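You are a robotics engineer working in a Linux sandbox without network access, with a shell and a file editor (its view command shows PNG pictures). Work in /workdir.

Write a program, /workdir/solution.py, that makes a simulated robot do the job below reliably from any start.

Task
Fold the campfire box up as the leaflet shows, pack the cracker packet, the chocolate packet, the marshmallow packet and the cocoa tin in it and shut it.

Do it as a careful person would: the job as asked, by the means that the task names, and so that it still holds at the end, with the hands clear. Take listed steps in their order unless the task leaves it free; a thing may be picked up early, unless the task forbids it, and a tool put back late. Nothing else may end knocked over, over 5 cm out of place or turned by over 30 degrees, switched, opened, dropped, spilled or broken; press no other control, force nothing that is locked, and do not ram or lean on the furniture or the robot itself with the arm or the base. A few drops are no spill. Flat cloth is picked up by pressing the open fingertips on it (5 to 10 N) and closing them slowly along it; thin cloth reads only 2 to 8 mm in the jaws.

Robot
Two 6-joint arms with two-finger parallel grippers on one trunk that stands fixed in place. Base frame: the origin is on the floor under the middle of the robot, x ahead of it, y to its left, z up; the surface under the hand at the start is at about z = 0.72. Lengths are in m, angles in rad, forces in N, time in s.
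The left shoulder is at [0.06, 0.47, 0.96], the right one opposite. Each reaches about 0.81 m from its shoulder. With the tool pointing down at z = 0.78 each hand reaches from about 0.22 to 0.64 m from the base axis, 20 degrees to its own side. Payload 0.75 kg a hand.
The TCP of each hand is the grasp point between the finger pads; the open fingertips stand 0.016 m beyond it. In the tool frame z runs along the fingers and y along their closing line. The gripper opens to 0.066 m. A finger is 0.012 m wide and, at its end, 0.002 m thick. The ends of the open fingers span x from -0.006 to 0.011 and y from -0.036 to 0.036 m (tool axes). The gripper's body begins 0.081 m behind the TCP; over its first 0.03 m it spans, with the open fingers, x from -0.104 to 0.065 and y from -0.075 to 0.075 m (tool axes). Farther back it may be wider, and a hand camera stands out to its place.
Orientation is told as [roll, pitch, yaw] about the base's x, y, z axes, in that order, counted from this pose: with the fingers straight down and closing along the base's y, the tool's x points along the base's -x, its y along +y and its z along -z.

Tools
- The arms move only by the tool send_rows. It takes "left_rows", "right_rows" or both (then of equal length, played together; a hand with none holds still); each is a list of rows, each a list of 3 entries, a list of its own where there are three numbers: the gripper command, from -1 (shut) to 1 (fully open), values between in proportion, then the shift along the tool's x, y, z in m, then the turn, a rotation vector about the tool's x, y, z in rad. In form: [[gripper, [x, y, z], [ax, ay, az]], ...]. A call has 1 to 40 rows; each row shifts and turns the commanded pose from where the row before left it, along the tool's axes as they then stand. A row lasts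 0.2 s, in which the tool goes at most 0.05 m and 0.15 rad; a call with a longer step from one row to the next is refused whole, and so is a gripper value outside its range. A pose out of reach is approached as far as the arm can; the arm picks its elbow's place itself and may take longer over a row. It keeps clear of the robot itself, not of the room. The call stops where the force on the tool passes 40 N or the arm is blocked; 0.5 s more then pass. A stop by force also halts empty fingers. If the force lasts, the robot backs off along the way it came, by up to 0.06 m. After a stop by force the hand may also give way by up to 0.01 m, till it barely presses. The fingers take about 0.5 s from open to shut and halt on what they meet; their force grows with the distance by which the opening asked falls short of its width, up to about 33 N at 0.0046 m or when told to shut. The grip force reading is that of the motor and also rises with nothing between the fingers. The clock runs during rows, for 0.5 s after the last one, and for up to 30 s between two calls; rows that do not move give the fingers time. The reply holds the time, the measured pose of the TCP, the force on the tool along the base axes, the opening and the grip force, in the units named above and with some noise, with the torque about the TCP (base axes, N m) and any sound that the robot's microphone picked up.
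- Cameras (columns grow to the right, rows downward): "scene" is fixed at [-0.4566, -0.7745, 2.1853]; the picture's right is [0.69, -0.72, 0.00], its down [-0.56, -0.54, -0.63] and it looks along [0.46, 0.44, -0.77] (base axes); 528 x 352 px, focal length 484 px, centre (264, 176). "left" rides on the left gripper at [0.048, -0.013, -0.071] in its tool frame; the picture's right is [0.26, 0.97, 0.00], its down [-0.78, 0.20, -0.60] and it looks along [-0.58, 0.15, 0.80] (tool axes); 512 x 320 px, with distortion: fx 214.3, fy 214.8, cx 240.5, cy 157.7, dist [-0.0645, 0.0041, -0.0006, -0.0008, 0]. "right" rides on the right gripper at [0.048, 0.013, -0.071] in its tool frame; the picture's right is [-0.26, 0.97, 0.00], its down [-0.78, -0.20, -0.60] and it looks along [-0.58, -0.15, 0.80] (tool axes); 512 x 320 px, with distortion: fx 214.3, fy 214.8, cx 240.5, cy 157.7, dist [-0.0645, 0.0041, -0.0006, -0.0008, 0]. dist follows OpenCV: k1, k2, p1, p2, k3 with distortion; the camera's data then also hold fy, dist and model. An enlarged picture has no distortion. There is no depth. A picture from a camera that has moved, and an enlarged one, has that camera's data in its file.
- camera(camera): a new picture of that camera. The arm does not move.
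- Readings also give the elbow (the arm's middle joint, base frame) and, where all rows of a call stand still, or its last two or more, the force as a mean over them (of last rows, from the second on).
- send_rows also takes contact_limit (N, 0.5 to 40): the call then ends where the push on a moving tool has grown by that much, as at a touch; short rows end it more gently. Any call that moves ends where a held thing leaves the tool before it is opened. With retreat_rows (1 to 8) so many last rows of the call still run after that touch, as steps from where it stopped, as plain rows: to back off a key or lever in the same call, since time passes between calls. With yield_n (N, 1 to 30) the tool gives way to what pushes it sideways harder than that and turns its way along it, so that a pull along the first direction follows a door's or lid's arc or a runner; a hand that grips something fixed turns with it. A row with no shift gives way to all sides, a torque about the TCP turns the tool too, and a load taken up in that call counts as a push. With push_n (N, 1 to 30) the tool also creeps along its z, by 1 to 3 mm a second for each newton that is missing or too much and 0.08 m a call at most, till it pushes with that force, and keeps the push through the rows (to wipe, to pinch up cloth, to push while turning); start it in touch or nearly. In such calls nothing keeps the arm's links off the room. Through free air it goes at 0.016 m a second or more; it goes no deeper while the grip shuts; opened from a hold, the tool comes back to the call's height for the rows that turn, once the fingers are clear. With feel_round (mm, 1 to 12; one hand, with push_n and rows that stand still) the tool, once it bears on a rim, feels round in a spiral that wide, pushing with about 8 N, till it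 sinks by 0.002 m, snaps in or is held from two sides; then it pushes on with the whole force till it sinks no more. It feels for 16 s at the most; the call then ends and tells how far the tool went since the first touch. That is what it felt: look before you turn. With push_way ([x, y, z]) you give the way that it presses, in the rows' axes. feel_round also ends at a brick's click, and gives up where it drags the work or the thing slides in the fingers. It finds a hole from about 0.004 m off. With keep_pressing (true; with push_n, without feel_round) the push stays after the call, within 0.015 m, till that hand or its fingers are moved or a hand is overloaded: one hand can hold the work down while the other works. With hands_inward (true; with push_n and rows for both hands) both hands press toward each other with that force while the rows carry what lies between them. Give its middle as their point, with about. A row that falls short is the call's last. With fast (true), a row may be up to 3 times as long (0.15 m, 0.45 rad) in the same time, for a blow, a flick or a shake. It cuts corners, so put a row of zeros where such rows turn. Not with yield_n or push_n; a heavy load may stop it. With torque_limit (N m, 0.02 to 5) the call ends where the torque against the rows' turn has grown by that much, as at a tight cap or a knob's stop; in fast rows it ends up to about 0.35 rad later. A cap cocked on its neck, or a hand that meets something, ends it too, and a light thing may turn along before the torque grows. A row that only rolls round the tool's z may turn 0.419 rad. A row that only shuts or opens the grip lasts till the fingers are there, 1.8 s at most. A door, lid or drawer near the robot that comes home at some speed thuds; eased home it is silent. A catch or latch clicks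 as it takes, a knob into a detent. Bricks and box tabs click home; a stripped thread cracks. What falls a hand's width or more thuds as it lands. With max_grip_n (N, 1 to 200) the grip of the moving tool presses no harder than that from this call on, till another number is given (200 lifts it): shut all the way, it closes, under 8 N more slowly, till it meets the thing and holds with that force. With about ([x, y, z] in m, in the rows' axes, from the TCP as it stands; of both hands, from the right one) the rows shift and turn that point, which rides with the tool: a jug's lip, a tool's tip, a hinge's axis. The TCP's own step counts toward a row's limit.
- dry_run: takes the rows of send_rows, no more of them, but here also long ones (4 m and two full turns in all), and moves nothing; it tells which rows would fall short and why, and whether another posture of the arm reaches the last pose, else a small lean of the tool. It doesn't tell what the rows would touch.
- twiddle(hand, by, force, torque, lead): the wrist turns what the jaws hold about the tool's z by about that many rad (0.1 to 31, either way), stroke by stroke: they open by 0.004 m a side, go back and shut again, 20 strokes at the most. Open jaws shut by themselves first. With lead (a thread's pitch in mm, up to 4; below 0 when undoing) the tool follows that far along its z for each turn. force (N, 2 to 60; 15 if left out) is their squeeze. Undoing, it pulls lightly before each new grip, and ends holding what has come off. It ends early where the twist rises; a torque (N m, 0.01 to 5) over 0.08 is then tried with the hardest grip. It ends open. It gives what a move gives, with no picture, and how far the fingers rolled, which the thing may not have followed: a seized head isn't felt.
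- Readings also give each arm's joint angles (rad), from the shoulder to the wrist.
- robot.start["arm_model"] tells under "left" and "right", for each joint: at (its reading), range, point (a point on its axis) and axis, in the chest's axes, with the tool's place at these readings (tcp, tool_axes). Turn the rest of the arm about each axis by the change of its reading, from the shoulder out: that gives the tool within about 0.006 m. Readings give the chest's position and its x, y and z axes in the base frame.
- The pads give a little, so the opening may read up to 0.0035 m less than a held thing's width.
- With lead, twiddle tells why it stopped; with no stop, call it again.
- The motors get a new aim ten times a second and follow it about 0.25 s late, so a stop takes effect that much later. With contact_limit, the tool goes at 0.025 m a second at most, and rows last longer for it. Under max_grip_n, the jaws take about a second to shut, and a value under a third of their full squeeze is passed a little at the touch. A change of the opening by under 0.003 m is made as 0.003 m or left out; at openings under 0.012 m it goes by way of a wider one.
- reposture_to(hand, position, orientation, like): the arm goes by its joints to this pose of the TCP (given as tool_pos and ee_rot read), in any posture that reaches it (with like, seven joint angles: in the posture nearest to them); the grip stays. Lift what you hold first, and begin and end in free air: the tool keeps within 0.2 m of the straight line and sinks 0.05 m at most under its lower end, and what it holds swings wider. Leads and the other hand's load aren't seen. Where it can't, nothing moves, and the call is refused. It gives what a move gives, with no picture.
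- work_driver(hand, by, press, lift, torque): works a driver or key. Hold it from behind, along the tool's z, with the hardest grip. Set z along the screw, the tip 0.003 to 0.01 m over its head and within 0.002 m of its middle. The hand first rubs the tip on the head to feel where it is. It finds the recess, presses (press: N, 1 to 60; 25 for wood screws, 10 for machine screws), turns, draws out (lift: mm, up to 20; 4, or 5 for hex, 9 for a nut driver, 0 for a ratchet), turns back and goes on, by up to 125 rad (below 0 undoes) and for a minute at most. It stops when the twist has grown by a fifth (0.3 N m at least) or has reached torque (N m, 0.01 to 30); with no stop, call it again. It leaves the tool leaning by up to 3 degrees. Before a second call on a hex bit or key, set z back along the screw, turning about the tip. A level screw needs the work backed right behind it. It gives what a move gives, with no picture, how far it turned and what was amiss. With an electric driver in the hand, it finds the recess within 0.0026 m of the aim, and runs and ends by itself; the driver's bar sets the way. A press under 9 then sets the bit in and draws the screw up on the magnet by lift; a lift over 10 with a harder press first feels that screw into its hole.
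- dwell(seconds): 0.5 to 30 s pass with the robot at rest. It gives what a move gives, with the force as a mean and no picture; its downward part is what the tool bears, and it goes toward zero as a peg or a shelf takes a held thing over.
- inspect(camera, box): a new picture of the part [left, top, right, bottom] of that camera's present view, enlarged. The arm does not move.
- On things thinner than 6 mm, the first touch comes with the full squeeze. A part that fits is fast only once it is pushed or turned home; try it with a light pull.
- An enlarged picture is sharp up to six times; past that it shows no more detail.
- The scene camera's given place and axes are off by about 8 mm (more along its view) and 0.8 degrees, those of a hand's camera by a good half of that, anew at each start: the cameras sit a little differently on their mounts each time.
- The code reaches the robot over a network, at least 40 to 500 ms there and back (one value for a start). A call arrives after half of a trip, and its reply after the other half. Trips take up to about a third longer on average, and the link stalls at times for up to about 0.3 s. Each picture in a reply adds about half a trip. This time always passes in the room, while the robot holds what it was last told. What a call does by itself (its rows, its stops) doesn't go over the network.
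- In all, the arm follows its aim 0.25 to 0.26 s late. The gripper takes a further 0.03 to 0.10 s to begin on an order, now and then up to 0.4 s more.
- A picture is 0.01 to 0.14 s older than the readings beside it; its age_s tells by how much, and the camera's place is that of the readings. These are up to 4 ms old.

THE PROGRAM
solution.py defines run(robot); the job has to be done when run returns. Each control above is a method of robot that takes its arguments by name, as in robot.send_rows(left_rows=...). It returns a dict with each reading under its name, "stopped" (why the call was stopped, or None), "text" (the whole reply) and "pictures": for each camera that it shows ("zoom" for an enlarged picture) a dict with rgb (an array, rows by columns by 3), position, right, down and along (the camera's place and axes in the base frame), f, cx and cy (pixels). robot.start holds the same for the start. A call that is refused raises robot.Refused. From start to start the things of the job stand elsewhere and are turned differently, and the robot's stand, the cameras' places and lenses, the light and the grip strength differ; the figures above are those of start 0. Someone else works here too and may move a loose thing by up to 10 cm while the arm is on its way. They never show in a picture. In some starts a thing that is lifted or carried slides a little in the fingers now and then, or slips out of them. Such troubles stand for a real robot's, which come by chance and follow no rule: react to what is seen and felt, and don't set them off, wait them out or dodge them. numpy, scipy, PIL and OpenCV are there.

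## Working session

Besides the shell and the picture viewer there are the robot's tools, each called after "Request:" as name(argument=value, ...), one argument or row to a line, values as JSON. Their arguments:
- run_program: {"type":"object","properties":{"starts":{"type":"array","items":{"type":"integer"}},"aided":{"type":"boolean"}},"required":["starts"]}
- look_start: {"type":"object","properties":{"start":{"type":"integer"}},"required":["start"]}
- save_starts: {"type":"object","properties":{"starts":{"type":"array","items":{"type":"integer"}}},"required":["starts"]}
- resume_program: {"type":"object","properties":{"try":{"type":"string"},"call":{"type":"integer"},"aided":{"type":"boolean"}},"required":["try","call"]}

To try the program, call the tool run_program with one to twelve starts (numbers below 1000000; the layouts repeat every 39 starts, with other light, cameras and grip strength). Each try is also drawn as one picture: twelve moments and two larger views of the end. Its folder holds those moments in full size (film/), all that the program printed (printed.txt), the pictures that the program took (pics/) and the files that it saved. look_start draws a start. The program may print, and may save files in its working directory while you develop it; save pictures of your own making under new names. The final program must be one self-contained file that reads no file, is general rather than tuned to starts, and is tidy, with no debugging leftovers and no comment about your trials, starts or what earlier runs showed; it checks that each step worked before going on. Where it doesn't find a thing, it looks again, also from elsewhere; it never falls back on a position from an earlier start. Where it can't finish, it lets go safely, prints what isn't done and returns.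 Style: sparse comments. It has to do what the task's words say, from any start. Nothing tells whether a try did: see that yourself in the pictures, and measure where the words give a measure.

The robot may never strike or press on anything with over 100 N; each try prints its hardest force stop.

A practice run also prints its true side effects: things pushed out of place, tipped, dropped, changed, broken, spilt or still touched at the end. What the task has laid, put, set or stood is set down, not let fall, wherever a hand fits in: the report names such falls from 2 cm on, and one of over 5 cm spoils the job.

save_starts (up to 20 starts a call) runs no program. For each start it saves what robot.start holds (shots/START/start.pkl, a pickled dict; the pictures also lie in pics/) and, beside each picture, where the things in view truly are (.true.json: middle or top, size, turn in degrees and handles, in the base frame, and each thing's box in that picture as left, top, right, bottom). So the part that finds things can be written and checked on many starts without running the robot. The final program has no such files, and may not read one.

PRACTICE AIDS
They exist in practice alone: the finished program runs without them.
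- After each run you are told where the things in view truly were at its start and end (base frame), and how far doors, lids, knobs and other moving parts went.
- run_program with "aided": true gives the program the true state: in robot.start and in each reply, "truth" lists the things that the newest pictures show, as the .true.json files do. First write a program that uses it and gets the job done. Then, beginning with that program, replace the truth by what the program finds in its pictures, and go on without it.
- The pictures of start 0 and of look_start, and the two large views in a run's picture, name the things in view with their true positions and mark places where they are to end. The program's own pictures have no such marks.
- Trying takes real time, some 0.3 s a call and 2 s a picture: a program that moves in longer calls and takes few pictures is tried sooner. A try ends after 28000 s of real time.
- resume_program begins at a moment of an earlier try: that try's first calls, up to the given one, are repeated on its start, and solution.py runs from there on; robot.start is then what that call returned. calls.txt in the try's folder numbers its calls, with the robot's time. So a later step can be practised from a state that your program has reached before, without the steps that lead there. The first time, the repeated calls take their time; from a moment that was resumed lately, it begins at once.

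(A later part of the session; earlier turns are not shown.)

Request:
run_program(
  starts=[3,27,38,9,1,5,6,7],
  aided=true,
)

```text
start 3: the program ran to its end; ended at 238 s after 126 calls; force stops 0; side effects: none; picture: runs/080_start3/film.png
truly, at the start (base frame, m): campfire box middle [0.453, 0.069, 0.721], turned 154.0 degrees; cracker packet middle [0.234, -0.292, 0.734], turned 89.0 degrees; campfire box inside top [0.452, 0.067, 0.723], turned 154.0 degrees; chocolate packet middle [0.342, -0.414, 0.729], turned 1.0 degrees; marshmallow packet middle [0.417, 0.332, 0.734], turned -82.0 degrees; cocoa tin middle [0.271, 0.315, 0.734], turned -137.0 degrees; campfire box lid middle [0.359, -0.128, 0.721], turned to 0.0 degrees (shut 90.0, open 0.0); campfire box left lid wing middle [0.454, -0.177, 0.721], turned to 0.0 degrees (shut 90.0, open 0.0); campfire box lid flap middle [0.315, -0.22, 0.721], turned to 0.0 degrees (shut 90.0, open 0.0); campfire box back wall middle [0.405, -0.032, 0.721], turned to -0.0 degrees (shut 90.0, open 0.0); campfire box right lid wing middle [0.262, -0.085, 0.721], turned to 0.0 degrees (shut 90.0, open 0.0); campfire box left back ear middle [0.51, -0.082, 0.721], turned to 0.0 degrees (shut 90.0, open 0.0); campfire box right front ear middle [0.396, 0.22, 0.721], turned to -0.0 degrees (shut 90.0, open 0.0); campfire box inner wall middle [0.526, 0.22, 0.721], turned to -0.0 degrees (shut 90.0, open 0.0); campfire box wall top middle [0.514, 0.195, 0.721], turned to -0.0 degrees (shut 90.0, open 0.0); campfire box right back ear middle [0.3, 0.018, 0.721], turned to 0.0 degrees (shut 90.0, open 0.0)
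truly, at the end (base frame, m): campfire box middle [0.456, 0.07, 0.721], turned 156.0 degrees; cracker packet middle [0.442, -0.489, 0.734], turned 40.0 degrees; campfire box inside top [0.456, 0.068, 0.723], turned 156.0 degrees; chocolate packet middle [0.375, -0.421, 0.729], turned 17.0 degrees; marshmallow packet middle [0.417, 0.445, 0.734], turned 0.0 degrees; cocoa tin middle [0.317, 0.443, 0.734], turned -137.0 degrees; campfire box right back ear middle [0.305, 0.017, 0.727], turned to 0.0 degrees (shut 90.0, open 0.0); campfire box right side middle [0.351, 0.118, 0.727], turned to 12.4 degrees (shut 90.0, open 0.0); campfire box back wall middle [0.41, -0.032, 0.722], turned to 0.1 degrees (shut 90.0, open 0.0); campfire box right lid wing middle [0.268, -0.088, 0.722], turned to 0.0 degrees (shut 90.0, open 0.0); campfire box right front ear middle [0.397, 0.22, 0.727], turned to 0.0 degrees (shut 90.0, open 0.0); campfire box lid middle [0.366, -0.129, 0.722], turned to -0.1 degrees (shut 90.0, open 0.0); campfire box front wall middle [0.503, 0.172, 0.722], turned to 0.1 degrees (shut 90.0, open 0.0); campfire box wall top middle [0.514, 0.197, 0.722], turned to 0.0 degrees (shut 90.0, open 0.0); campfire box left back ear middle [0.516, -0.08, 0.722], turned to 0.0 degrees (shut 90.0, open 0.0); campfire box left side middle [0.562, 0.022, 0.722], turned to 0.0 degrees (shut 90.0, open 0.0)
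truly, parts that move: campfire box lid turns from 90 (shut) to 0 (open) degrees: 0 at the start, -0.1 to 0 on the way, -0.1 at the end; campfire box left lid wing turns from 90 (shut) to 0 (open) degrees: 0 at the start, 0 to 0 on the way, 0 at the end; campfire box lid flap turns from 90 (shut) to 0 (open) degrees: 0 at the start, 0 to 0 on the way, 0 at the end; campfire box back wall turns from 90 (shut) to 0 (open) degrees: -0 at the start, -0 to 0.1 on the way, 0.1 at the end; campfire box right lid wing turns from 90 (shut) to 0 (open) degrees: 0 at the start, 0 to 0 on the way, 0 at the end; campfire box left back ear turns from 90 (shut) to 0 (open) degrees: 0 at the start, 0 to 0 on the way, 0 at the end; campfire box right front ear turns from 90 (shut) to 0 (open) degrees: -0 at the start, -0 to -0 on the way, 0 at the end; campfire box inner wall turns from 90 (shut) to 0 (open) degrees: -0 at the start, -0 to -0 on the way, -0 at the end

start 27: the program ran to its end; ended at 291 s after 141 calls; force stops 1, the hardest at 44 N; side effects: none; picture: runs/080_start27/film.png
truly, at the start (base frame, m): campfire box middle [0.466, 0.033, 0.721], turned 169.0 degrees; cracker packet middle [0.55, -0.378, 0.734], turned 12.0 degrees; campfire box inside top [0.465, 0.032, 0.723], turned 169.0 degrees; chocolate packet middle [0.346, -0.366, 0.729], turned 147.0 degrees; marshmallow packet middle [0.717, 0.233, 0.734], turned 90.0 degrees; cocoa tin middle [0.458, 0.337, 0.734], turned -63.0 degrees; campfire box right front ear middle [0.373, 0.166, 0.721], turned to -0.0 degrees (shut 90.0, open 0.0); campfire box right side middle [0.351, 0.056, 0.721], turned to 0.0 degrees (shut 90.0, open 0.0); campfire box front wall middle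 [0.487, 0.143, 0.721], turned to -0.0 degrees (shut 90.0, open 0.0); campfire box wall top middle [0.493, 0.171, 0.721], turned to -0.0 degrees (shut 90.0, open 0.0); campfire box right lid wing middle [0.318, -0.163, 0.721], turned to 0.0 degrees (shut 90.0, open 0.0); campfire box right back ear middle [0.33, -0.053, 0.721], turned to 0.0 degrees (shut 90.0, open 0.0); campfire box inner wall middle [0.498, 0.198, 0.721], turned to -0.0 degrees (shut 90.0, open 0.0); campfire box lid middle [0.423, -0.181, 0.721], turned to 0.0 degrees (shut 90.0, open 0.0); campfire box back wall middle [0.444, -0.076, 0.721], turned to -0.0 degrees (shut 90.0, open 0.0); campfire box lid flap middle [0.403, -0.281, 0.721], turned to 0.0 degrees (shut 90.0, open 0.0)
truly, at the end (base frame, m): campfire box middle [0.494, 0.018, 0.722], turned 167.0 degrees; cracker packet middle [0.424, -0.479, 0.734], turned 0.0 degrees; campfire box inside top [0.494, 0.016, 0.723], turned 167.0 degrees; chocolate packet middle [0.566, -0.45, 0.729], turned -180.0 degrees; marshmallow packet middle [0.717, 0.233, 0.734], turned 90.0 degrees; cocoa tin middle [0.428, 0.442, 0.734], turned -63.0 degrees; campfire box right front ear middle [0.406, 0.154, 0.722], turned to 0.0 degrees (shut 90.0, open 0.0); campfire box right side middle [0.38, 0.044, 0.722], turned to 0.0 degrees (shut 90.0, open 0.0); campfire box front wall middle [0.519, 0.127, 0.722], turned to 0.0 degrees (shut 90.0, open 0.0); campfire box wall top middle [0.525, 0.155, 0.722], turned to -0.0 degrees (shut 90.0, open 0.0); campfire box inner wall middle [0.532, 0.182, 0.722], turned to 0.0 degrees (shut 90.0, open 0.0); campfire box right back ear middle [0.356, -0.064, 0.722], turned to 0.0 degrees (shut 90.0, open 0.0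); campfire box back wall middle [0.469, -0.091, 0.721], turned to -0.0 degrees (shut 90.0, open 0.0); campfire box left front ear middle [0.633, 0.102, 0.722], turned to 0.0 degrees (shut 90.0, open 0.0); campfire box left side middle [0.608, -0.008, 0.722], turned to 0.0 degrees (shut 90.0, open 0.0); campfire box right lid wing middle [0.341, -0.174, 0.722], turned to 0.0 degrees (shut 90.0, open 0.0)
truly, parts that move: campfire box right front ear turns from 90 (shut) to 0 (open) degrees: -0 at the start, -0 to -0 on the way, 0 at the end; campfire box right side turns from 90 (shut) to 0 (open) degrees: 0 at the start, 0 to 0.1 on the way, 0 at the end; campfire box front wall turns from 90 (shut) to 0 (open) degrees: -0 at the start, -0 to -0 on the way, 0 at the end; campfire box wall top turns from 90 (shut) to 0 (open) degrees: -0 at the start, -0 to -0 on the way, -0 at the end; campfire box right lid wing turns from 90 (shut) to 0 (open) degrees: 0 at the start, 0 to 0 on the way, 0 at the end; campfire box right back ear turns from 90 (shut) to 0 (open) degrees: 0 at the start, 0 to 0 on the way, 0 at the end; campfire box inner wall turns from 90 (shut) to 0 (open) degrees: -0 at the start, -0 to -0 on the way, 0 at the end; campfire box lid turns from 90 (shut) to 0 (open) degrees: 0 at the start, 0 to 0 on the way, 0 at the end

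start 38: the program ran to its end; ended at 237 s after 124 calls; force stops 2, the hardest at 40 N; side effects: none; picture: runs/080_start38/film.png
truly, at the start (base frame, m): campfire box middle [0.45, 0.079, 0.721], turned 179.0 degrees; cracker packet middle [0.61, -0.377, 0.734], turned 137.0 degrees; campfire box inside top [0.45, 0.077, 0.723], turned 179.0 degrees; chocolate packet middle [0.296, -0.306, 0.729], turned 126.0 degrees; marshmallow packet middle [0.286, 0.333, 0.734], turned -164.0 degrees; cocoa tin middle [0.401, 0.507, 0.734], turned 67.0 degrees; campfire box right back ear middle [0.332, -0.03, 0.721], turned to 0.0 degrees (shut 90.0, open 0.0); campfire box right lid wing middle [0.341, -0.141, 0.721], turned to 0.0 degrees (shut 90.0, open 0.0); campfire box right side middle [0.334, 0.081, 0.721], turned to 0.0 degrees (shut 90.0, open 0.0); campfire box back wall middle [0.449, -0.033, 0.721], turned to -0.0 degrees (shut 90.0, open 0.0); campfire box lid middle [0.447, -0.139, 0.721], turned to 0.0 degrees (shut 90.0, open 0.0); campfire box right front ear middle [0.335, 0.193, 0.721], turned to -0.0 degrees (shut 90.0, open 0.0); campfire box front wall middle [0.452, 0.191, 0.721], turned to -0.0 degrees (shut 90.0, open 0.0); campfire box wall top middle [0.452, 0.219, 0.721], turned to -0.0 degrees (shut 90.0, open 0.0); campfire box inner wall middle [0.453, 0.247, 0.721], turned to -0.0 degrees (shut 90.0, open 0.0); campfire box lid flap middle [0.446, -0.241, 0.721], turned to 0.0 degrees (shut 90.0, open 0.0)
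truly, at the end (base frame, m): campfire box middle [0.47, 0.072, 0.722], turned 178.0 degrees; cracker packet middle [0.61, -0.377, 0.734], turned 137.0 degrees; campfire box inside top [0.47, 0.07, 0.723], turned 178.0 degrees; chocolate packet middle [0.424, -0.44, 0.729], turned -179.0 degrees; marshmallow packet middle [0.418, 0.42, 0.734], turned -179.0 degrees; cocoa tin middle [0.401, 0.507, 0.734], turned 67.0 degrees; campfire box right front ear middle [0.358, 0.189, 0.726], turned to -0.0 degrees (shut 90.0, open 0.0); campfire box right side middle [0.354, 0.076, 0.726], turned to 9.2 degrees (shut 90.0, open 0.0); campfire box front wall middle [0.474, 0.184, 0.722], turned to 0.1 degrees (shut 90.0, open 0.0); campfire box wall top middle [0.475, 0.212, 0.722], turned to -0.0 degrees (shut 90.0, open 0.0); campfire box inner wall middle [0.476, 0.24, 0.722], turned to -0.0 degrees (shut 90.0, open 0.0); campfire box right back ear middle [0.35, -0.035, 0.726], turned to 0.0 degrees (shut 90.0, open 0.0); campfire box back wall middle [0.466, -0.04, 0.721], turned to -0.0 degrees (shut 90.0, open 0.0); campfire box left front ear middle [0.59, 0.18, 0.722], turned to 0.2 degrees (shut 90.0, open 0.0); campfire box left side middle [0.586, 0.068, 0.722], turned to 0.0 degrees (shut 90.0, open 0.0); campfire box right lid wing middle [0.356, -0.145, 0.722], turned to 0.0 degrees (shut 90.0, open 0.0)
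truly, parts that move: campfire box right back ear turns from 90 (shut) to 0 (open) degrees: 0 at the start, 0 to 0 on the way, 0 at the end; campfire box right lid wing turns from 90 (shut) to 0 (open) degrees: 0 at the start, 0 to 0 on the way, 0 at the end; campfire box right side turns from 90 (shut) to 0 (open) degrees: 0 at the start, 0 to 24.1 on the way, 9.2 at the end; campfire box back wall turns from 90 (shut) to 0 (open) degrees: -0 at the start, -0 to -0 on the way, -0 at the end; campfire box lid turns from 90 (shut) to 0 (open) degrees: 0 at the start, 0 to 0 on the way, 0 at the end; campfire box right front ear turns from 90 (shut) to 0 (open) degrees: -0 at the start, -0 to -0 on the way, -0 at the end; campfire box front wall turns from 90 (shut) to 0 (open) degrees: -0 at the start, -0 to 0.2 on the way, 0.1 at the end; campfire box wall top turns from 90 (shut) to 0 (open) degrees: -0 at the start, -0 to -0 on the way, -0 at the end

start 9: the program ran to its end; ended at 209 s after 111 calls; force stops 0; side effects: none; picture: runs/080_start9/film.png
truly, at the start (base frame, m): campfire box middle [0.389, -0.027, 0.721], turned 4.0 degrees; cracker packet middle [0.514, -0.362, 0.734], turned -89.0 degrees; campfire box inside top [0.389, -0.025, 0.723], turned 4.0 degrees; chocolate packet middle [0.392, -0.342, 0.729], turned -27.0 degrees; marshmallow packet middle [0.636, 0.292, 0.734], turned 155.0 degrees; cocoa tin middle [0.46, 0.386, 0.734], turned 32.0 degrees; campfire box left front ear middle [0.28, -0.147, 0.721], turned to -0.0 degrees (shut 90.0, open 0.0); campfire box back wall middle [0.381, 0.085, 0.721], turned to -0.0 degrees (shut 90.0, open 0.0); campfire box front wall middle [0.396, -0.138, 0.721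], turned to -0.0 degrees (shut 90.0, open 0.0); campfire box left back ear middle [0.265, 0.077, 0.721], turned to 0.0 degrees (shut 90.0, open 0.0); campfire box wall top middle [0.398, -0.166, 0.721], turned to -0.0 degrees (shut 90.0, open 0.0); campfire box inner wall middle [0.4, -0.194, 0.721], turned to -0.0 degrees (shut 90.0, open 0.0); campfire box lid middle [0.374, 0.191, 0.721], turned to 0.0 degrees (shut 90.0, open 0.0); campfire box left side middle [0.272, -0.034, 0.721], turned to -0.0 degrees (shut 90.0, open 0.0); campfire box left lid wing middle [0.268, 0.187, 0.721], turned to 0.0 degrees (shut 90.0, open 0.0); campfire box right back ear middle [0.498, 0.092, 0.721], turned to 0.0 degrees (shut 90.0, open 0.0)
truly, at the end (base frame, m): campfire box middle [0.394, -0.024, 0.722], turned 4.0 degrees; cracker packet middle [0.441, -0.461, 0.734], turned -140.0 degrees; campfire box inside top [0.393, -0.023, 0.723], turned 4.0 degrees; chocolate packet middle [0.341, -0.4, 0.729], turned 0.0 degrees; marshmallow packet middle [0.636, 0.292, 0.734], turned 155.0 degrees; cocoa tin middle [0.416, 0.447, 0.734], turned 32.0 degrees; campfire box left side middle [0.277, -0.032, 0.726], turned to 9.6 degrees (shut 90.0, open 0.0); campfire box left front ear middle [0.285, -0.144, 0.726], turned to 0.0 degrees (shut 90.0, open 0.0); campfire box front wall middle [0.401, -0.136, 0.722], turned to 0.1 degrees (shut 90.0, open 0.0); campfire box wall top middle [0.403, -0.164, 0.722], turned to -0.0 degrees (shut 90.0, open 0.0); campfire box inner wall middle [0.404, -0.192, 0.722], turned to -0.0 degrees (shut 90.0, open 0.0); campfire box left back ear middle [0.27, 0.079, 0.726], turned to 0.0 degrees (shut 90.0, open 0.0); campfire box back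 wall middle [0.386, 0.087, 0.722], turned to 0.0 degrees (shut 90.0, open 0.0); campfire box right side middle [0.51, -0.017, 0.722], turned to 0.0 degrees (shut 90.0, open 0.0); campfire box right front ear middle [0.517, -0.129, 0.722], turned to 0.0 degrees (shut 90.0, open 0.0); campfire box left lid wing middle [0.273, 0.19, 0.722], turned to 0.0 degrees (shut 90.0, open 0.0)
truly, parts that move: campfire box left front ear turns from 90 (shut) to 0 (open) degrees: -0 at the start, -0 to -0 on the way, 0 at the end; campfire box back wall turns from 90 (shut) to 0 (open) degrees: -0 at the start, -0 to -0 on the way, 0 at the end; campfire box front wall turns from 90 (shut) to 0 (open) degrees: -0 at the start, -0 to 0.1 on the way, 0.1 at the end; campfire box left back ear turns from 90 (shut) to 0 (open) degrees: 0 at the start, 0 to 0 on the way, 0 at the end; campfire box wall top turns from 90 (shut) to 0 (open) degrees: -0 at the start, -0 to -0 on the way, -0 at the end; campfire box inner wall turns from 90 (shut) to 0 (open) degrees: -0 at the start, -0 to -0 on the way, -0 at the end; campfire box lid turns from 90 (shut) to 0 (open) degrees: 0 at the start, 0 to 0 on the way, 0 at the end; campfire box left side turns from 90 (shut) to 0 (open) degrees: -0 at the start, -0 to 25.3 on the way, 9.6 at the end

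start 1: the program ran to its end; ended at 204 s after 98 calls; force stops 0; side effects: none; picture: runs/080_start1/film.png
truly, at the start (base frame, m): campfire box middle [0.377, 0.015, 0.721], turned 30.0 degrees; cracker packet middle [0.498, -0.342, 0.734], turned -158.0 degrees; campfire box inside top [0.376, 0.017, 0.723], turned 30.0 degrees; chocolate packet middle [0.277, -0.264, 0.729], turned 114.0 degrees; marshmallow packet middle [0.576, 0.421, 0.734], turned 63.0 degrees; cocoa tin middle [0.41, 0.407, 0.734], turned -116.0 degrees; campfire box front wall middle [0.433, -0.081, 0.721], turned to -0.0 degrees (shut 90.0, open 0.0); campfire box wall top middle [0.448, -0.106, 0.721], turned to -0.0 degrees (shut 90.0, open 0.0); campfire box inner wall middle [0.462, -0.13, 0.721], turned to -0.0 degrees (shut 90.0, open 0.0); campfire box left front ear middle [0.333, -0.141, 0.721], turned to -0.0 degrees (shut 90.0, open 0.0); campfire box left side middle [0.276, -0.044, 0.721], turned to 0.0 degrees (shut 90.0, open 0.0); campfire box right front ear middle [0.534, -0.023, 0.721], turned to -0.0 degrees (shut 90.0, open 0.0); campfire box right side middle [0.478, 0.074, 0.721], turned to 0.0 degrees (shut 90.0, open 0.0); campfire box right lid wing middle [0.357, 0.26, 0.721], turned to 0.0 degrees (shut 90.0, open 0.0); campfire box right back ear middle [0.421, 0.17, 0.721], turned to 0.0 degrees (shut 90.0, open 0.0); campfire box lid middle [0.267, 0.204, 0.721], turned to -0.0 degrees (shut 90.0, open 0.0)
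truly, at the end (base frame, m): campfire box middle [0.376, 0.015, 0.722], turned 31.0 degrees; cracker packet middle [0.425, -0.441, 0.734], turned -180.0 degrees; campfire box inside top [0.375, 0.016, 0.723], turned 31.0 degrees; chocolate packet middle [0.429, -0.532, 0.729], turned -179.0 degrees; marshmallow packet middle [0.576, 0.421, 0.734], turned 63.0 degrees; cocoa tin middle [0.41, 0.407, 0.734], turned -116.0 degrees; campfire box right side middle [0.474, 0.075, 0.731], turned to 21.0 degrees (shut 90.0, open 0.0); campfire box right back ear middle [0.416, 0.17, 0.73], turned to 0.0 degrees (shut 90.0, open 0.0); campfire box right front ear middle [0.533, -0.021, 0.73], turned to 0.0 degrees (shut 90.0, open 0.0); campfire box back wall middle [0.318, 0.11, 0.722], turned to -0.0 degrees (shut 90.0, open 0.0); campfire box front wall middle [0.435, -0.08, 0.722], turned to 0.0 degrees (shut 90.0, open 0.0); campfire box right lid wing middle [0.351, 0.259, 0.722], turned to 0.0 degrees (shut 90.0, open 0.0); campfire box wall top middle [0.449, -0.105, 0.722], turned to -0.0 degrees (shut 90.0, open 0.0); campfire box inner wall middle [0.464, -0.128, 0.722], turned to -0.0 degrees (shut 90.0, open 0.0); campfire box lid middle [0.262, 0.201, 0.721], turned to -0.0 degrees (shut 90.0, open 0.0); campfire box left side middle [0.277, -0.046, 0.722], turned to 0.0 degrees (shut 90.0, open 0.0)
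truly, parts that move: campfire box front wall turns from 90 (shut) to 0 (open) degrees: -0 at the start, -0 to -0 on the way, 0 at the end; campfire box wall top turns from 90 (shut) to 0 (open) degrees: -0 at the start, -0 to -0 on the way, -0 at the end; campfire box inner wall turns from 90 (shut) to 0 (open) degrees: -0 at the start, -0 to -0 on the way, -0 at the end; campfire box left front ear turns from 90 (shut) to 0 (open) degrees: -0 at the start, -0 to -0 on the way, -0 at the end; campfire box left side turns from 90 (shut) to 0 (open) degrees: 0 at the start, 0 to 0 on the way, 0 at the end; campfire box right front ear turns from 90 (shut) to 0 (open) degrees: -0 at the start, -0 to -0 on the way, 0 at the end; campfire box right side turns from 90 (shut) to 0 (open) degrees: 0 at the start, 0 to 43 on the way, 21 at the end; campfire box right lid wing turns from 90 (shut) to 0 (open) degrees: 0 at the start, 0 to 0 on the way, 0 at the end

start 5: the program ran to its end; ended at 195 s after 98 calls; force stops 0; side effects: none; picture: runs/080_start5/film.png
truly, at the start (base frame, m): campfire box middle [0.352, -0.169, 0.721], turned -13.0 degrees; cracker packet middle [0.537, -0.426, 0.734], turned 85.0 degrees; campfire box inside top [0.352, -0.167, 0.723], turned -13.0 degrees; chocolate packet middle [0.301, -0.465, 0.729], turned 92.0 degrees; marshmallow packet middle [0.475, 0.24, 0.734], turned -66.0 degrees; cocoa tin middle [0.408, 0.334, 0.734], turned 139.0 degrees; campfire box lid middle [0.4, 0.044, 0.721], turned to 0.0 degrees (shut 90.0, open 0.0); campfire box back wall middle [0.377, -0.06, 0.721], turned to -0.0 degrees (shut 90.0, open 0.0); campfire box left lid wing middle [0.297, 0.071, 0.721], turned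 to 0.0 degrees (shut 90.0, open 0.0); campfire box left back ear middle [0.263, -0.035, 0.721], turned to 0.0 degrees (shut 90.0, open 0.0); campfire box right front ear middle [0.44, -0.305, 0.721], turned to -0.0 degrees (shut 90.0, open 0.0); campfire box lid flap middle [0.423, 0.143, 0.721], turned to 0.0 degrees (shut 90.0, open 0.0); campfire box right lid wing middle [0.505, 0.023, 0.721], turned to 0.0 degrees (shut 90.0, open 0.0); campfire box right back ear middle [0.49, -0.086, 0.721], turned to 0.0 degrees (shut 90.0, open 0.0); campfire box wall top middle [0.321, -0.306, 0.721], turned to -0.0 degrees (shut 90.0, open 0.0); campfire box inner wall middle [0.314, -0.333, 0.721], turned to -0.0 degrees (shut 90.0, open 0.0)
truly, at the end (base frame, m): campfire box middle [0.349, -0.168, 0.722], turned -13.0 degrees; cracker packet middle [0.537, -0.426, 0.734], turned 85.0 degrees; campfire box inside top [0.349, -0.167, 0.723], turned -13.0 degrees; chocolate packet middle [0.301, -0.465, 0.729], turned 92.0 degrees; marshmallow packet middle [0.417, 0.446, 0.734], turned 0.0 degrees; cocoa tin middle [0.317, 0.445, 0.734], turned 139.0 degrees; campfire box right side middle [0.461, -0.194, 0.729], turned to 17.5 degrees (shut 90.0, open 0.0); campfire box right back ear middle [0.486, -0.085, 0.729], turned to 0.0 degrees (shut 90.0, open 0.0); campfire box right front ear middle [0.436, -0.303, 0.729], turned to -0.0 degrees (shut 90.0, open 0.0); campfire box back wall middle [0.374, -0.059, 0.722], turned to 0.0 degrees (shut 90.0, open 0.0); campfire box front wall middle [0.324, -0.277, 0.722], turned to 0.0 degrees (shut 90.0, open 0.0); campfire box wall top middle [0.318, -0.305, 0.722], turned to 0.0 degrees (shut 90.0, open 0.0); campfire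 box inner wall middle [0.312, -0.332, 0.722], turned to -0.0 degrees (shut 90.0, open 0.0); campfire box right lid wing middle [0.502, 0.024, 0.722], turned to 0.0 degrees (shut 90.0, open 0.0); campfire box left side middle [0.235, -0.142, 0.722], turned to 0.0 degrees (shut 90.0, open 0.0); campfire box lid middle [0.397, 0.045, 0.722], turned to -0.0 degrees (shut 90.0, open 0.0)
truly, parts that move: campfire box lid turns from 90 (shut) to 0 (open) degrees: 0 at the start, 0 to 0 on the way, -0 at the end; campfire box back wall turns from 90 (shut) to 0 (open) degrees: -0 at the start, -0 to -0 on the way, 0 at the end; campfire box left lid wing turns from 90 (shut) to 0 (open) degrees: 0 at the start, 0 to 0 on the way, 0 at the end; campfire box left back ear turns from 90 (shut) to 0 (open) degrees: 0 at the start, 0 to 0 on the way, 0 at the end; campfire box right front ear turns from 90 (shut) to 0 (open) degrees: -0 at the start, -0 to -0 on the way, -0 at the end; campfire box lid flap turns from 90 (shut) to 0 (open) degrees: 0 at the start, 0 to 0 on the way, 0 at the end; campfire box right lid wing turns from 90 (shut) to 0 (open) degrees: 0 at the start, 0 to 0 on the way, 0 at the end; campfire box right back ear turns from 90 (shut) to 0 (open) degrees: 0 at the start, 0 to 0 on the way, 0 at the end

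start 6: the program ran to its end; ended at 222 s after 95 calls; force stops 0; side effects: none; picture: runs/080_start6/film.png
truly, at the start (base frame, m): campfire box middle [0.332, 0.004, 0.721], turned -21.0 degrees; cracker packet middle [0.589, -0.322, 0.734], turned -29.0 degrees; campfire box inside top [0.333, 0.006, 0.723], turned -21.0 degrees; chocolate packet middle [0.419, -0.282, 0.729], turned 28.0 degrees; marshmallow packet middle [0.315, 0.385, 0.734], turned -87.0 degrees; cocoa tin middle [0.625, 0.285, 0.734], turned -95.0 degrees; campfire box back wall middle [0.372, 0.108, 0.721], turned to -0.0 degrees (shut 90.0, open 0.0); campfire box lid middle [0.41, 0.208, 0.721], turned to 0.0 degrees (shut 90.0, open 0.0); campfire box right back ear middle [0.481, 0.066, 0.721], turned to 0.0 degrees (shut 90.0, open 0.0); campfire box right lid wing middle [0.511, 0.173, 0.721], turned to 0.0 degrees (shut 90.0, open 0.0); campfire box front wall middle [0.292, -0.101, 0.721], turned to -0.0 degrees (shut 90.0, open 0.0); campfire box wall top middle [0.282, -0.127, 0.721], turned to -0.0 degrees (shut 90.0, open 0.0); campfire box right front ear middle [0.401, -0.143, 0.721], turned to -0.0 degrees (shut 90.0, open 0.0); campfire box left back ear middle [0.263, 0.149, 0.721], turned to 0.0 degrees (shut 90.0, open 0.0); campfire box left lid wing middle [0.312, 0.249, 0.721], turned to 0.0 degrees (shut 90.0, open 0.0); campfire box inner wall middle [0.272, -0.153, 0.721], turned to -0.0 degrees (shut 90.0, open 0.0)
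truly, at the end (base frame, m): campfire box middle [0.33, 0.004, 0.722], turned -21.0 degrees; cracker packet middle [0.428, -0.446, 0.734], turned 0.0 degrees; campfire box inside top [0.331, 0.006, 0.723], turned -21.0 degrees; chocolate packet middle [0.419, -0.282, 0.729], turned 28.0 degrees; marshmallow packet middle [0.433, 0.446, 0.734], turned 0.0 degrees; cocoa tin middle [0.625, 0.285, 0.734], turned -95.0 degrees; campfire box right side middle [0.438, -0.038, 0.728], turned to 14.4 degrees (shut 90.0, open 0.0); campfire box right front ear middle [0.397, -0.143, 0.728], turned to 0.0 degrees (shut 90.0, open 0.0); campfire box right back ear middle [0.478, 0.066, 0.728], turned to 0.0 degrees (shut 90.0, open 0.0); campfire box front wall middle [0.289, -0.1, 0.722], turned to 0.1 degrees (shut 90.0, open 0.0); campfire box wall top middle [0.279, -0.126, 0.722], turned to -0.0 degrees (shut 90.0, open 0.0); campfire box back wall middle [0.37, 0.108, 0.721], turned to -0.0 degrees (shut 90.0, open 0.0); campfire box inner wall middle [0.269, -0.152, 0.722], turned to -0.0 degrees (shut 90.0, open 0.0); campfire box left side middle [0.221, 0.047, 0.722], turned to 0.0 degrees (shut 90.0, open 0.0); campfire box right lid wing middle [0.509, 0.172, 0.722], turned to 0.0 degrees (shut 90.0, open 0.0); campfire box left front ear middle [0.181, -0.058, 0.722], turned to 0.0 degrees (shut 90.0, open 0.0)
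truly, parts that move: campfire box back wall turns from 90 (shut) to 0 (open) degrees: -0 at the start, -0 to -0 on the way, -0 at the end; campfire box lid turns from 90 (shut) to 0 (open) degrees: 0 at the start, 0 to 0 on the way, 0 at the end; campfire box right back ear turns from 90 (shut) to 0 (open) degrees: 0 at the start, 0 to 0 on the way, 0 at the end; campfire box right lid wing turns from 90 (shut) to 0 (open) degrees: 0 at the start, 0 to 0 on the way, 0 at the end; campfire box front wall turns from 90 (shut) to 0 (open) degrees: -0 at the start, -0 to 0.1 on the way, 0.1 at the end; campfire box wall top turns from 90 (shut) to 0 (open) degrees: -0 at the start, -0 to -0 on the way, -0 at the end; campfire box right front ear turns from 90 (shut) to 0 (open) degrees: -0 at the start, -0 to -0 on the way, 0 at the end; campfire box left back ear turns from 90 (shut) to 0 (open) degrees: 0 at the start, 0 to 0 on the way, 0 at the end

start 7: the program ran to its end; ended at 163 s after 72 calls; force stops 0; side effects: none; picture: runs/080_start7/film.png
truly, at the start (base frame, m): campfire box middle [0.418, 0.036, 0.721], turned -8.0 degrees; cracker packet middle [0.662, -0.3, 0.734], turned 116.0 degrees; campfire box inside top [0.418, 0.038, 0.723], turned -8.0 degrees; chocolate packet middle [0.463, -0.38, 0.729], turned 87.0 degrees; marshmallow packet middle [0.355, 0.424, 0.734], turned 136.0 degrees; cocoa tin middle [0.574, 0.41, 0.734], turned -64.0 degrees; campfire box lid middle [0.447, 0.253, 0.721], turned to 0.0 degrees (shut 90.0, open 0.0); campfire box left lid wing middle [0.342, 0.27, 0.721], turned to 0.0 degrees (shut 90.0, open 0.0); campfire box back wall middle [0.433, 0.147, 0.721], turned to -0.0 degrees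 (shut 90.0, open 0.0); campfire box left front ear middle [0.288, -0.06, 0.721], turned to -0.0 degrees (shut 90.0, open 0.0); campfire box inner wall middle [0.396, -0.13, 0.721], turned to -0.0 degrees (shut 90.0, open 0.0); campfire box wall top middle [0.4, -0.103, 0.721], turned to -0.0 degrees (shut 90.0, open 0.0); campfire box front wall middle [0.404, -0.075, 0.721], turned to -0.0 degrees (shut 90.0, open 0.0); campfire box left back ear middle [0.317, 0.162, 0.721], turned to 0.0 degrees (shut 90.0, open 0.0); campfire box lid flap middle [0.46, 0.354, 0.721], turned to 0.0 degrees (shut 90.0, open 0.0); campfire box right lid wing middle [0.553, 0.242, 0.721], turned to 0.0 degrees (shut 90.0, open 0.0)
truly, at the end (base frame, m): campfire box middle [0.423, 0.034, 0.722], turned -8.0 degrees; cracker packet middle [0.662, -0.3, 0.734], turned 116.0 degrees; campfire box inside top [0.423, 0.035, 0.723], turned -8.0 degrees; chocolate packet middle [0.415, -0.445, 0.729], turned 39.0 degrees; marshmallow packet middle [0.355, 0.424, 0.734], turned 136.0 degrees; cocoa tin middle [0.574, 0.41, 0.734], turned -64.0 degrees; campfire box left back ear middle [0.323, 0.16, 0.722], turned to 0.0 degrees (shut 90.0, open 0.0); campfire box left side middle [0.307, 0.05, 0.722], turned to 0.0 degrees (shut 90.0, open 0.0); campfire box back wall middle [0.438, 0.144, 0.722], turned to 0.0 degrees (shut 90.0, open 0.0); campfire box left lid wing middle [0.348, 0.268, 0.722], turned to 0.0 degrees (shut 90.0, open 0.0); campfire box left front ear middle [0.292, -0.062, 0.722], turned to 0.0 degrees (shut 90.0, open 0.0); campfire box lid middle [0.453, 0.25, 0.722], turned to -0.0 degrees (shut 90.0, open 0.0); campfire box front wall middle [0.407, -0.077,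 0.722], turned to 0.1 degrees (shut 90.0, open 0.0); campfire box wall top middle [0.404, -0.105, 0.722], turned to -0.0 degrees (shut 90.0, open 0.0); campfire box right back ear middle [0.553, 0.128, 0.722], turned to 0.1 degrees (shut 90.0, open 0.0); campfire box right side middle [0.538, 0.018, 0.722], turned to 0.0 degrees (shut 90.0, open 0.0)
truly, parts that move: campfire box lid turns from 90 (shut) to 0 (open) degrees: 0 at the start, -0.1 to 0 on the way, -0 at the end; campfire box left lid wing turns from 90 (shut) to 0 (open) degrees: 0 at the start, 0 to 0 on the way, 0 at the end; campfire box back wall turns from 90 (shut) to 0 (open) degrees: -0 at the start, -0 to 0.1 on the way, 0 at the end; campfire box left front ear turns from 90 (shut) to 0 (open) degrees: -0 at the start, -0 to -0 on the way, 0 at the end; campfire box inner wall turns from 90 (shut) to 0 (open) degrees: -0 at the start, -0 to -0 on the way, -0 at the end; campfire box wall top turns from 90 (shut) to 0 (open) degrees: -0 at the start, -0 to -0 on the way, -0 at the end; campfire box front wall turns from 90 (shut) to 0 (open) degrees: -0 at the start, -0 to 0.1 on the way, 0.1 at the end; campfire box left back ear turns from 90 (shut) to 0 (open) degrees: 0 at the start, 0 to 0 on the way, 0 at the end
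```

```bash
cd /workdir; for d in runs/080_*; do echo == $d; grep -E "NOTE (trouble|GAVE|real)|CHECKPOINT|Traceback|Error" $d/out.txt | tr '\n' ';' | cut -c1-1500; echo; done
```

```text
== runs/080_start1
CHECKPOINT survey 36;NOTE real 16:43:58 clock 85;CHECKPOINT make_room 72;NOTE real 16:45:14 clock 138;Traceback (most recent call last):;TypeError: can't multiply sequence by non-int of type 'numpy.bool';

== runs/080_start27
CHECKPOINT survey 38;NOTE real 16:44:15 clock 102;CHECKPOINT make_room 94;NOTE real 16:46:19 clock 199;Traceback (most recent call last):;TypeError: can't multiply sequence by non-int of type 'numpy.bool';

== runs/080_start3
CHECKPOINT survey 36;NOTE real 16:44:20 clock 82;CHECKPOINT make_room 101;NOTE real 16:46:37 clock 184;Traceback (most recent call last):;TypeError: can't multiply sequence by non-int of type 'numpy.bool';

== runs/080_start38
CHECKPOINT survey 36;NOTE real 16:44:00 clock 86;CHECKPOINT make_room 73;NOTE real 16:45:15 clock 139;Traceback (most recent call last):;TypeError: can't multiply sequence by non-int of type 'numpy.bool';

== runs/080_start5
CHECKPOINT survey 38;NOTE real 16:44:27 clock 90;CHECKPOINT make_room 74;NOTE real 16:45:37 clock 140;Traceback (most recent call last):;TypeError: can't multiply sequence by non-int of type 'numpy.bool';

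== runs/080_start6
CHECKPOINT survey 36;NOTE real 16:44:34 clock 96;CHECKPOINT make_room 73;NOTE real 16:46:03 clock 162;Traceback (most recent call last):;TypeError: can't multiply sequence by non-int of type 'numpy.bool';

== runs/080_start7
CHECKPOINT survey 36;NOTE real 16:44:27 clock 89;CHECKPOINT make_room 56;NOTE real 16:45:17 clock 127;Traceback (most recent call last):;TypeError: can't multiply sequence by non-int of type 'numpy.bool';

== runs/080_start9
CHECKPOINT survey 36;NOTE real 16:43:56 clock 83;CHECKPOINT make_room 92;NOTE real 16:45:45 clock 166;Traceback (most recent call last):;TypeError: can't multiply sequence by non-int of type 'numpy.bool';
```

```bash
cd /workdir; cat dev/mock.py; cat dev/t5.py; cat dev/sub.py; cat dev/S.py
```

```text
"""offline planning checks with the true layouts"""
import sys,time,pickle; sys.path.insert(0,'/workdir/dev')
from S import *
from lay import things
class Fake:
    def __init__(s,n): s.start=pickle.load(open(f'/workdir/shots/{n}/start.pkl','rb'))
def mock(n):
    j=Job(Fake(n)); w=j.world; T=things(n); pl=lambda t:np.r_[t['centre'][:2],rad(t['yaw'])]
    w.guess('box',pl(T['campfire box']),0.001); w.find(j.scene,'leaflet'); w.table=np.array([[0.26,-0.56],[0.9,0.535]])
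    for k in ITEMS: w.guess(k,pl(T[k]),0.001); w.level[k]=0
    j.lidward=1 if w.way(0,1)[1]>0 else -1; j.lid_arm,j.front_arm=[j.arms[h] for h in HANDS[::j.lidward]]
    return j
import sys; sys.path.insert(0,'/workdir/dev')
from mock import *
for n in eval(sys.argv[1]):
    j=mock(n); w=j.world; o='%2d '%n; t0=time.time()
    def move(name,goals,slot=None):
        global o
        try:
            arm,hold,goal=j.plan_move(name,goals,0.068 if slot else 0.04,bool(slot)); z=hold[1][:,2]
            if not slot or z[2]>-0.98: o+='%s%s(%.0f,%.0f) '%('P' if slot else '',name[:3],*np.degrees(np.arcsin(z[:2])))
            w.guess(name,goal,0.001)
        except Failed:
            o+='FAIL%s:%s '%('P' if slot else '',name[:3]); w.guess(name,goals[0],0.001)
    j.move=move; j.make_room(); o+='| '
    for side in SIDES:
        try: l=j.lever(side); o+='%s%d@%.2f '%(l.arm.name[0],l.lean,l.frame()[0][0])
        except Failed: o+='- '
    o+='| '; w.guess('box',j.station(-0.01),0.001)
    for c in CREASES:
        if kind_of(c) not in('back','lid'): w.expect(c,55 if c=='flap' else 90)
    for name in SLOTS: j.pack(name,None)
    print(o,'%.0fs'%(time.time()-t0),flush=True)
def sub(f,a,b):
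    f='/workdir/'+f; s=open(f).read(); assert s.count(a)==1,(f,a,s.count(a)); open(f,'w').write(s.replace(a,b))
def between(f,a,b,new):
    f='/workdir/'+f; s=open(f).read(); i=s.index(a); k=s.index(b,i+1) if b else len(s); open(f,'w').write(s[:i]+new+s[k:])
"""dev loader: executes src/*.py in one namespace"""
import glob as _g
for _f in sorted(_g.glob('/workdir/src/[a-y]_*.py')): exec(compile(open(_f).read(),_f,'exec'),globals())
```

```bash
cd /workdir; F='s/ (lbe|rbe|ls|rs|lfe|rfe|fw|iw|wt|front|top|inner)=[-0-9]+//g'; for s in 27 38; do echo == $s; sed -n '/CHECKPOINT make_room/,$p' runs/080_start$s/out.txt | cut -c1-170 | head -60; done
```

```text
== 27
CHECKPOINT make_room 94
NOTE real 16:46:19 clock 199
#95 206 travel:fold l[114 -55 31] e[1.9 0.1 -2.2] F[3 -3 3] o66  b[-9 2 0]  
  VIEW 96 left ok n49 0.96  |  b[-10 1 1]
#97 208 fold l[111 -54 32] e[-0.9 0.8 -0.8] F[6 -3 2] o66  b[-10 1 1]  
#98 210 seat l A[-12.2 8.5 -3.2] B[53.7 4.8] o66.0 S0 F[-2 0 3] T0.23  b[-10 1 1]  
#99 211 seat l A[-11.5 5.8 -3.2] B[54.4 2.1] o66.0 S0 F[9 7 15] T0.51  b[-10 1 1]  
#100 214 seat l A[-11.6 4.9 -2.4] B[54.3 2.1] o66.0 S0 F[1 2 5] T0.04  b[-10 1 1] ERR stopped in row 6 (left hand): the force on the tool passed its limit at 44 N (the re
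#101 215 withdraw l[110 -69 61] e[-4.9 2.4 6.1] F[-6 3 -5] o66  b[-10 1 1]  
#102 217 travel:fold l[110 -69 80] e[-4.3 2.3 5.7] F[2 0 -5] o66  b[-10 1 1]  
#104 220 travel:fold l[111 -54 65] e[-1.3 1.0 0.4] F[-0 -1 3] o66  b[-10 1 1]  
  VIEW 105 left ok n53 0.98 rs=2 |  b[-9 -0 1]
#106 222 fold l[112 -54 33] e[0.1 0.7 -0.5] F[4 -3 2] o66  b[-9 -0 1]  
#107 223 seat l A[-12.3 8.7 -3.1] B[53.6 5.1] o66.0 S0 F[-2 -1 3] T0.21  b[-9 -0 1]  
#108 224 seat l A[-13.2 6.4 -3.5] B[52.7 2.4] o66.0 S0 F[7 5 12] T0.26  b[-9 -0 1]  
#109 226 seat l A[-13.4 5.3 -3.1] B[52.5 1.8] o66.0 S0 F[3 4 37] T1.10  b[-9 -0 1]  
#110 228 seat l A[-13.4 4.5 -2.3] B[52.5 1.8] o66.0 S0 F[5 4 24] T0.49  b[-9 -0 1]  
#111 229 move l A[-13.5 4.3 -2.1] B[52.4 1.9] o66.0 S0 F[7 4 24] T0.27  b[-9 -0 1]  
#112 grip A[-9.6 4.2] B[50.9 1.9] o60.5 S6 Fz30  b[-8 0 1]  
#113 232 move l A[-9.4 4.2 -2.2] B[51.0 1.9] o60.4 S6 F[9 5 30] T0.41  b[-8 0 1]  
#114 grip A[-5.1 4.1] B[50.4 1.8] o55.6 S7 Fz31  b[-9 -0 1]  
#115 235 move l A[-5.2 3.8 -2.0] B[50.1 1.8] o55.4 S7 F[16 8 28] T-0.36  b[-9 -0 1]  
#116 grip A[-4.9 4.0] B[47.8 1.8] o52.7 S8 Fz25  b[-11 0 1]  
#117 242 move l A[-5.0 4.0 -2.4] B[47.7 1.8] o52.7 S9 F[12 7 26] T0.05  b[-11 0 1]  
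#118 grip A[-4.1 3.8] B[46.1 1.8] o50.3 S9 Fz25  b[-12 1 1]  
#119 249 move l A[-12.2 3.8 8.7] B[32.4 10.6] o45.1 S0 F[11 2 17] T-0.64  b[-21 4 -0]  
#120 grip A[-11.1 4.0] B[25.6 9.6] o37.1 S0 Fz15  b[-21 3 -0]  
#121 254 let_go l A[-14.3 3.9 9.0] B[50.9 14.2] o66.0 S0 F[-8 -4 6] T-0.01  b[-24 4 -0]  
#122 256 let_go l A[-11.2 24.5 9.9] B[53.4 35.7] o65.6 S0 F[-7 -3 -5] T-0.05  b[-24 4 -0]  
#123 258 travel:fold l[112 -55 64] e[-0.6 0.3 -0.6] F[-2 0 3] o66  b[-24 4 -0]  
  VIEW 124 left ok n46 0.98  |  b[-10 -1 1]
#125 260 fold l[112 -55 33] e[-0.0 -0.3 -0.5] F[6 -2 3] o66  b[-10 -1 1]  
#126 262 seat l A[-11.6 8.0 -3.3] B[53.9 4.3] o65.6 S0 F[-2 -0 2] T0.22  b[-10 -1 1]  
#127 263 seat l A[-12.0 6.0 -3.4] B[53.9 2.1] o66.0 S1 F[14 9 16] T0.29  b[-10 -1 1]  
#128 265 seat l A[-12.1 4.6 -2.6] B[53.4 1.7] o65.6 S0 F[5 4 37] T1.11  b[-10 -1 1]  
#129 267 seat l A[-12.3 4.7 -2.6] B[53.6 1.8] o66.0 S0 F[6 4 26] T0.66  b[-10 -1 1]  
#130 268 move l A[-12.4 4.3 -2.2] B[53.5 1.8] o66.0 S1 F[10 6 27] T0.57  b[-10 -1 1]  
#131 grip A[-7.0 4.2] B[53.4 1.8] o60.4 S6 Fz30  b[-7 -0 1]  
#132 271 move l A[-7.0 3.9 -2.0] B[53.3 1.7] o60.4 S6 F[16 9 29] T-0.01  b[-7 -0 1]  
#133 grip A[-5.3 4.0] B[51.0 1.8] o56.3 S8 Fz28  b[-8 1 1]  
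#134 274 move l A[-5.3 4.0 -2.3] B[51.0 1.8] o56.3 S8 F[14 8 28] T0.43  b[-8 1 1]  
#135 grip A[-4.2 3.9] B[49.1 1.7] o53.4 S9 Fz26  b[-11 1 1]  
#136 281 move l A[-4.4 3.9 -2.4] B[49.0 1.7] o53.4 S9 F[16 8 27] T0.05  b[-11 1 1]  
#137 grip A[-2.8 3.9] B[46.6 1.8] o49.5 S10 Fz25  b[-13 2 1]  
#138 284 move l A[-13.2 3.4 8.3] B[30.9 9.7] o44.5 S0 F[11 0 18] T-0.70  b[-25 4 -0]  
#139 grip A[-12.5 3.5] B[26.0 9.0] o38.9 S0 Fz13  b[-24 3 -0]  
#140 288 let_go l A[-15.5 3.8 8.8] B[49.7 13.9] o66.0 S0 F[-7 -4 6] T-0.03  b[-26 4 -0]  
#141 290 let_go l A[-11.3 23.3 10.0] B[53.7 34.8] o66.0 S0 F[-7 -2 -6] T-0.10  b[-26 4 -0]  
Traceback (most recent call last):
  File "/workdir/dev/H.py", line 84, in guard
    try: f()
         ~^^
  File "solution.py", line 6, in <lambda>
    j=start(robot,None if resumed else None); guard(lambda:job(j,list(STEPS.values())[0*resumed:8]))
                                                           ~~~^^^^^^^^^^^^^^^^^^^^^^^^^^^^^^^^^^^^^
  File "solution.py", line 9, in job
    trouble=j.attempt(step)
  File "/workdir/src/m_job.py", line 122, in attempt
    return step(self)
  File "/workdir/src/m_job.py", line 24, in raise_sides
== 38
CHECKPOINT make_room 73
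NOTE real 16:45:15 clock 139
#74 146 travel:fold l[112 -54 33] e[-0.6 1.4 2.0] F[-1 1 4] o66  b[1 -5 1]  
  VIEW 75 left ok n80 0.92  |  b[1 -6 1]
#76 147 fold l[113 -54 32] e[0.4 1.1 0.5] F[5 -4 2] o66  b[1 -6 1]  
#77 149 seat l A[-12.9 8.6 -3.4] B[52.9 4.7] o65.9 S0 F[-1 -0 2] T0.19  b[1 -6 1]  
#78 150 seat l A[-12.9 4.7 -3.5] B[52.9 0.8] o65.9 S0 F[-1 1 10] T0.56  b[1 -6 1]  
#79 151 seat l A[-13.2 5.0 -3.6] B[52.6 0.9] o65.9 S0 F[-1 1 40] T1.49  b[1 -6 1]  
#80 152 seat l A[-12.8 4.1 -2.8] B[52.8 0.9] o65.7 S0 F[2 5 22] T0.50  b[1 -6 1]  
#81 153 seat l A[-12.9 3.9 -2.5] B[52.7 1.0] o65.7 S0 F[6 6 22] T-1.01  b[1 -6 1]  
#82 154 move l A[-12.9 3.8 -2.4] B[52.4 1.0] o65.4 S0 F[6 6 25] T-0.98  b[1 -6 1]  
#83 grip A[-12.7 3.7] B[49.4 1.3] o62.1 S10 Fz23  b[1 -6 1]  
#84 158 move l A[-12.7 3.6 -2.2] B[49.4 1.2] o62.1 S10 F[2 4 27] T-0.65  b[1 -6 1]  
#85 grip A[-12.7 3.7] B[49.3 1.2] o62.1 S16 Fz23  b[1 -6 1]  
#86 165 move l A[-13.3 3.7 2.7] B[45.9 6.6] o59.3 S0 F[-2 -4 4] T0.00 rs=1 b[-3 -5 1] ERR stopped in row 4 (left hand): the force on the tool passed its limit at 40 N (th
#87 167 withdraw l[105 -51 63] e[-0.9 2.7 6.5] F[0 2 -4] o66 rs=1 b[-4 -4 1]  
#88 168 travel:fold l[105 -50 78] e[-1.7 3.4 6.1] F[0 -0 -5] o66 rs=1 b[-4 -4 1]  
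#90 170 travel:fold l[113 -55 62] e[1.2 -0.3 -1.2] F[-1 -0 2] o66 rs=1 b[-4 -4 1]  
  VIEW 91 left ok n122 0.99  | rs=1 b[1 -7 1]
#92 171 fold l[112 -55 31] e[0.1 0.2 0.4] F[4 -4 2] o66 rs=1 b[1 -7 1]  
#93 173 seat l A[-12.1 9.1 -3.4] B[53.7 5.2] o65.9 S0 F[-1 -1 2] T0.18 rs=1 b[1 -7 1]  
#94 174 seat l A[-11.5 4.7 -3.4] B[54.3 0.7] o65.9 S0 F[5 7 11] T0.45 rs=1 b[1 -7 1]  
#95 175 seat l A[-11.7 4.7 -3.3] B[54.1 0.9] o65.9 S0 F[2 4 36] T1.20 rs=1 b[1 -7 1]  
#96 176 seat l A[-11.6 3.9 -2.6] B[54.2 0.9] o65.9 S0 F[6 5 25] T0.52 rs=1 b[1 -7 1]  
#97 177 move l A[-11.7 3.8 -2.6] B[54.1 0.8] o65.9 S0 F[10 8 27] T-0.79 rs=1 b[1 -7 1]  
#98 grip A[-11.1 3.6] B[49.6 0.8] o60.8 S5 Fz24 rs=1 b[1 -7 1]  
#99 179 move l A[-11.1 3.6 -2.3] B[49.5 1.1] o60.6 S4 F[8 7 24] T-0.81 rs=1 b[1 -7 1]  
#100 grip A[-11.3 3.5] B[49.1 1.1] o60.4 S17 Fz24 rs=1 b[-0 -7 1]  
#101 186 move l A[-9.0 3.5 0.8] B[45.0 4.3] o54.0 S0 F[-2 -1 -0] T0.12 rs=2 b[-4 -6 1] ERR stopped in row 3 (left hand): the force on the tool passed its limit at 40 N (t
#102 187 withdraw l[105 -51 62] e[-3.8 2.9 6.7] F[-0 1 -4] o66 rs=1 b[-6 -6 1]  
#103 188 travel:fold l[106 -52 77] e[-3.5 2.3 6.6] F[0 0 -5] o66 rs=1 b[-6 -6 1]  
#106 200 travel:fold l[112 -56 64] e[-0.4 -1.1 0.9] F[-1 1 2] o66 rs=1 b[-6 -6 1]  
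  VIEW 107 left ok n46 0.98  | rs=1 b[-0 -6 2]
#108 201 fold l[111 -55 33] e[-0.7 0.3 2.0] F[4 -4 4] o66 rs=1 b[-0 -6 2]  
#109 203 seat l A[-12.6 10.1 -3.5] B[52.8 6.1] o65.5 S0 F[-1 -1 3] T0.17 rs=1 b[-0 -6 2]  
#110 204 seat l A[-12.3 4.7 -3.5] B[53.0 0.8] o65.5 S0 F[-1 -1 6] T0.36 rs=1 b[-0 -6 2]  
#111 206 seat l A[-12.5 4.9 -3.5] B[52.8 0.9] o65.4 S0 F[1 1 33] T1.17 rs=1 b[-0 -6 2]  
#112 206 seat l A[-12.4 3.8 -2.5] B[52.7 0.9] o65.2 S0 F[6 6 22] T-0.91 rs=1 b[-0 -6 2]  
#113 207 move l A[-12.5 3.7 -2.5] B[52.4 0.9] o65.0 S0 F[8 7 24] T-1.02 rs=1 b[-0 -6 2]  
#114 grip A[-12.1 3.7] B[49.1 0.9] o61.2 S7 Fz22 rs=1 b[-0 -6 2]  
#115 209 move l A[-12.1 3.7 -2.5] B[49.1 1.0] o61.2 S7 F[7 6 24] T-0.95 rs=1 b[-0 -6 2]  
#116 grip A[-12.2 3.7] B[48.8 0.9] o61.0 S15 Fz25 rs=1 b[-0 -5 2]  
#117 217 move l A[-13.9 3.9 8.9] B[44.9 13.1] o59.5 S14 F[12 8 22] T-1.19 rs=15 b[-2 -4 1]  
#118 grip A[-14.0 3.9] B[44.5 13.1] o59.3 S14 Fz22 rs=15 b[-3 -4 1]  
#119 224 move l A[-15.5 3.9 17.5] B[39.3 21.2] o57.4 S10 F[14 7 24] T-1.19 rs=24 b[-6 -3 1]  
#120 grip A[-15.8 3.9] B[38.8 21.5] o57.4 S10 Fz25 rs=24 b[-6 -3 1]  
#121 231 move l A[-16.7 4.2 24.9] B[27.1 24.6] o48.3 S0 F[10 3 20] T-0.77 rs=9 b[-7 -3 1]  
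#122 grip A[-15.9 4.1] B[22.6 21.9] o42.4 S0 Fz18 rs=9 b[-7 -3 1]  
#123 235 let_go l A[-19.1 4.0 13.2] B[44.6 18.9] o65.5 S0 F[-8 -6 6] T-0.03 rs=9 b[-9 -1 1]  
#124 237 let_go l A[-16.3 24.0 14.0] B[47.2 39.8] o65.5 S0 F[-6 -5 -5] T-0.06 rs=9 b[-9 -2 1]  
Traceback (most recent call last):
  File "/workdir/dev/H.py", line 84, in guard
    try: f()
         ~^^
  File "solution.py", line 6, in <lambda>
    j=start(robot,None if resumed else None); guard(lambda:job(j,list(STEPS.values())[0*resumed:8]))
                                                           ~~~^^^^^^^^^^^^^^^^^^^^^^^^^^^^^^^^^^^^^
  File "solution.py", line 9, in job
    trouble=j.attempt(step)
  File "/workdir/src/m_job.py", line 122, in attempt
```

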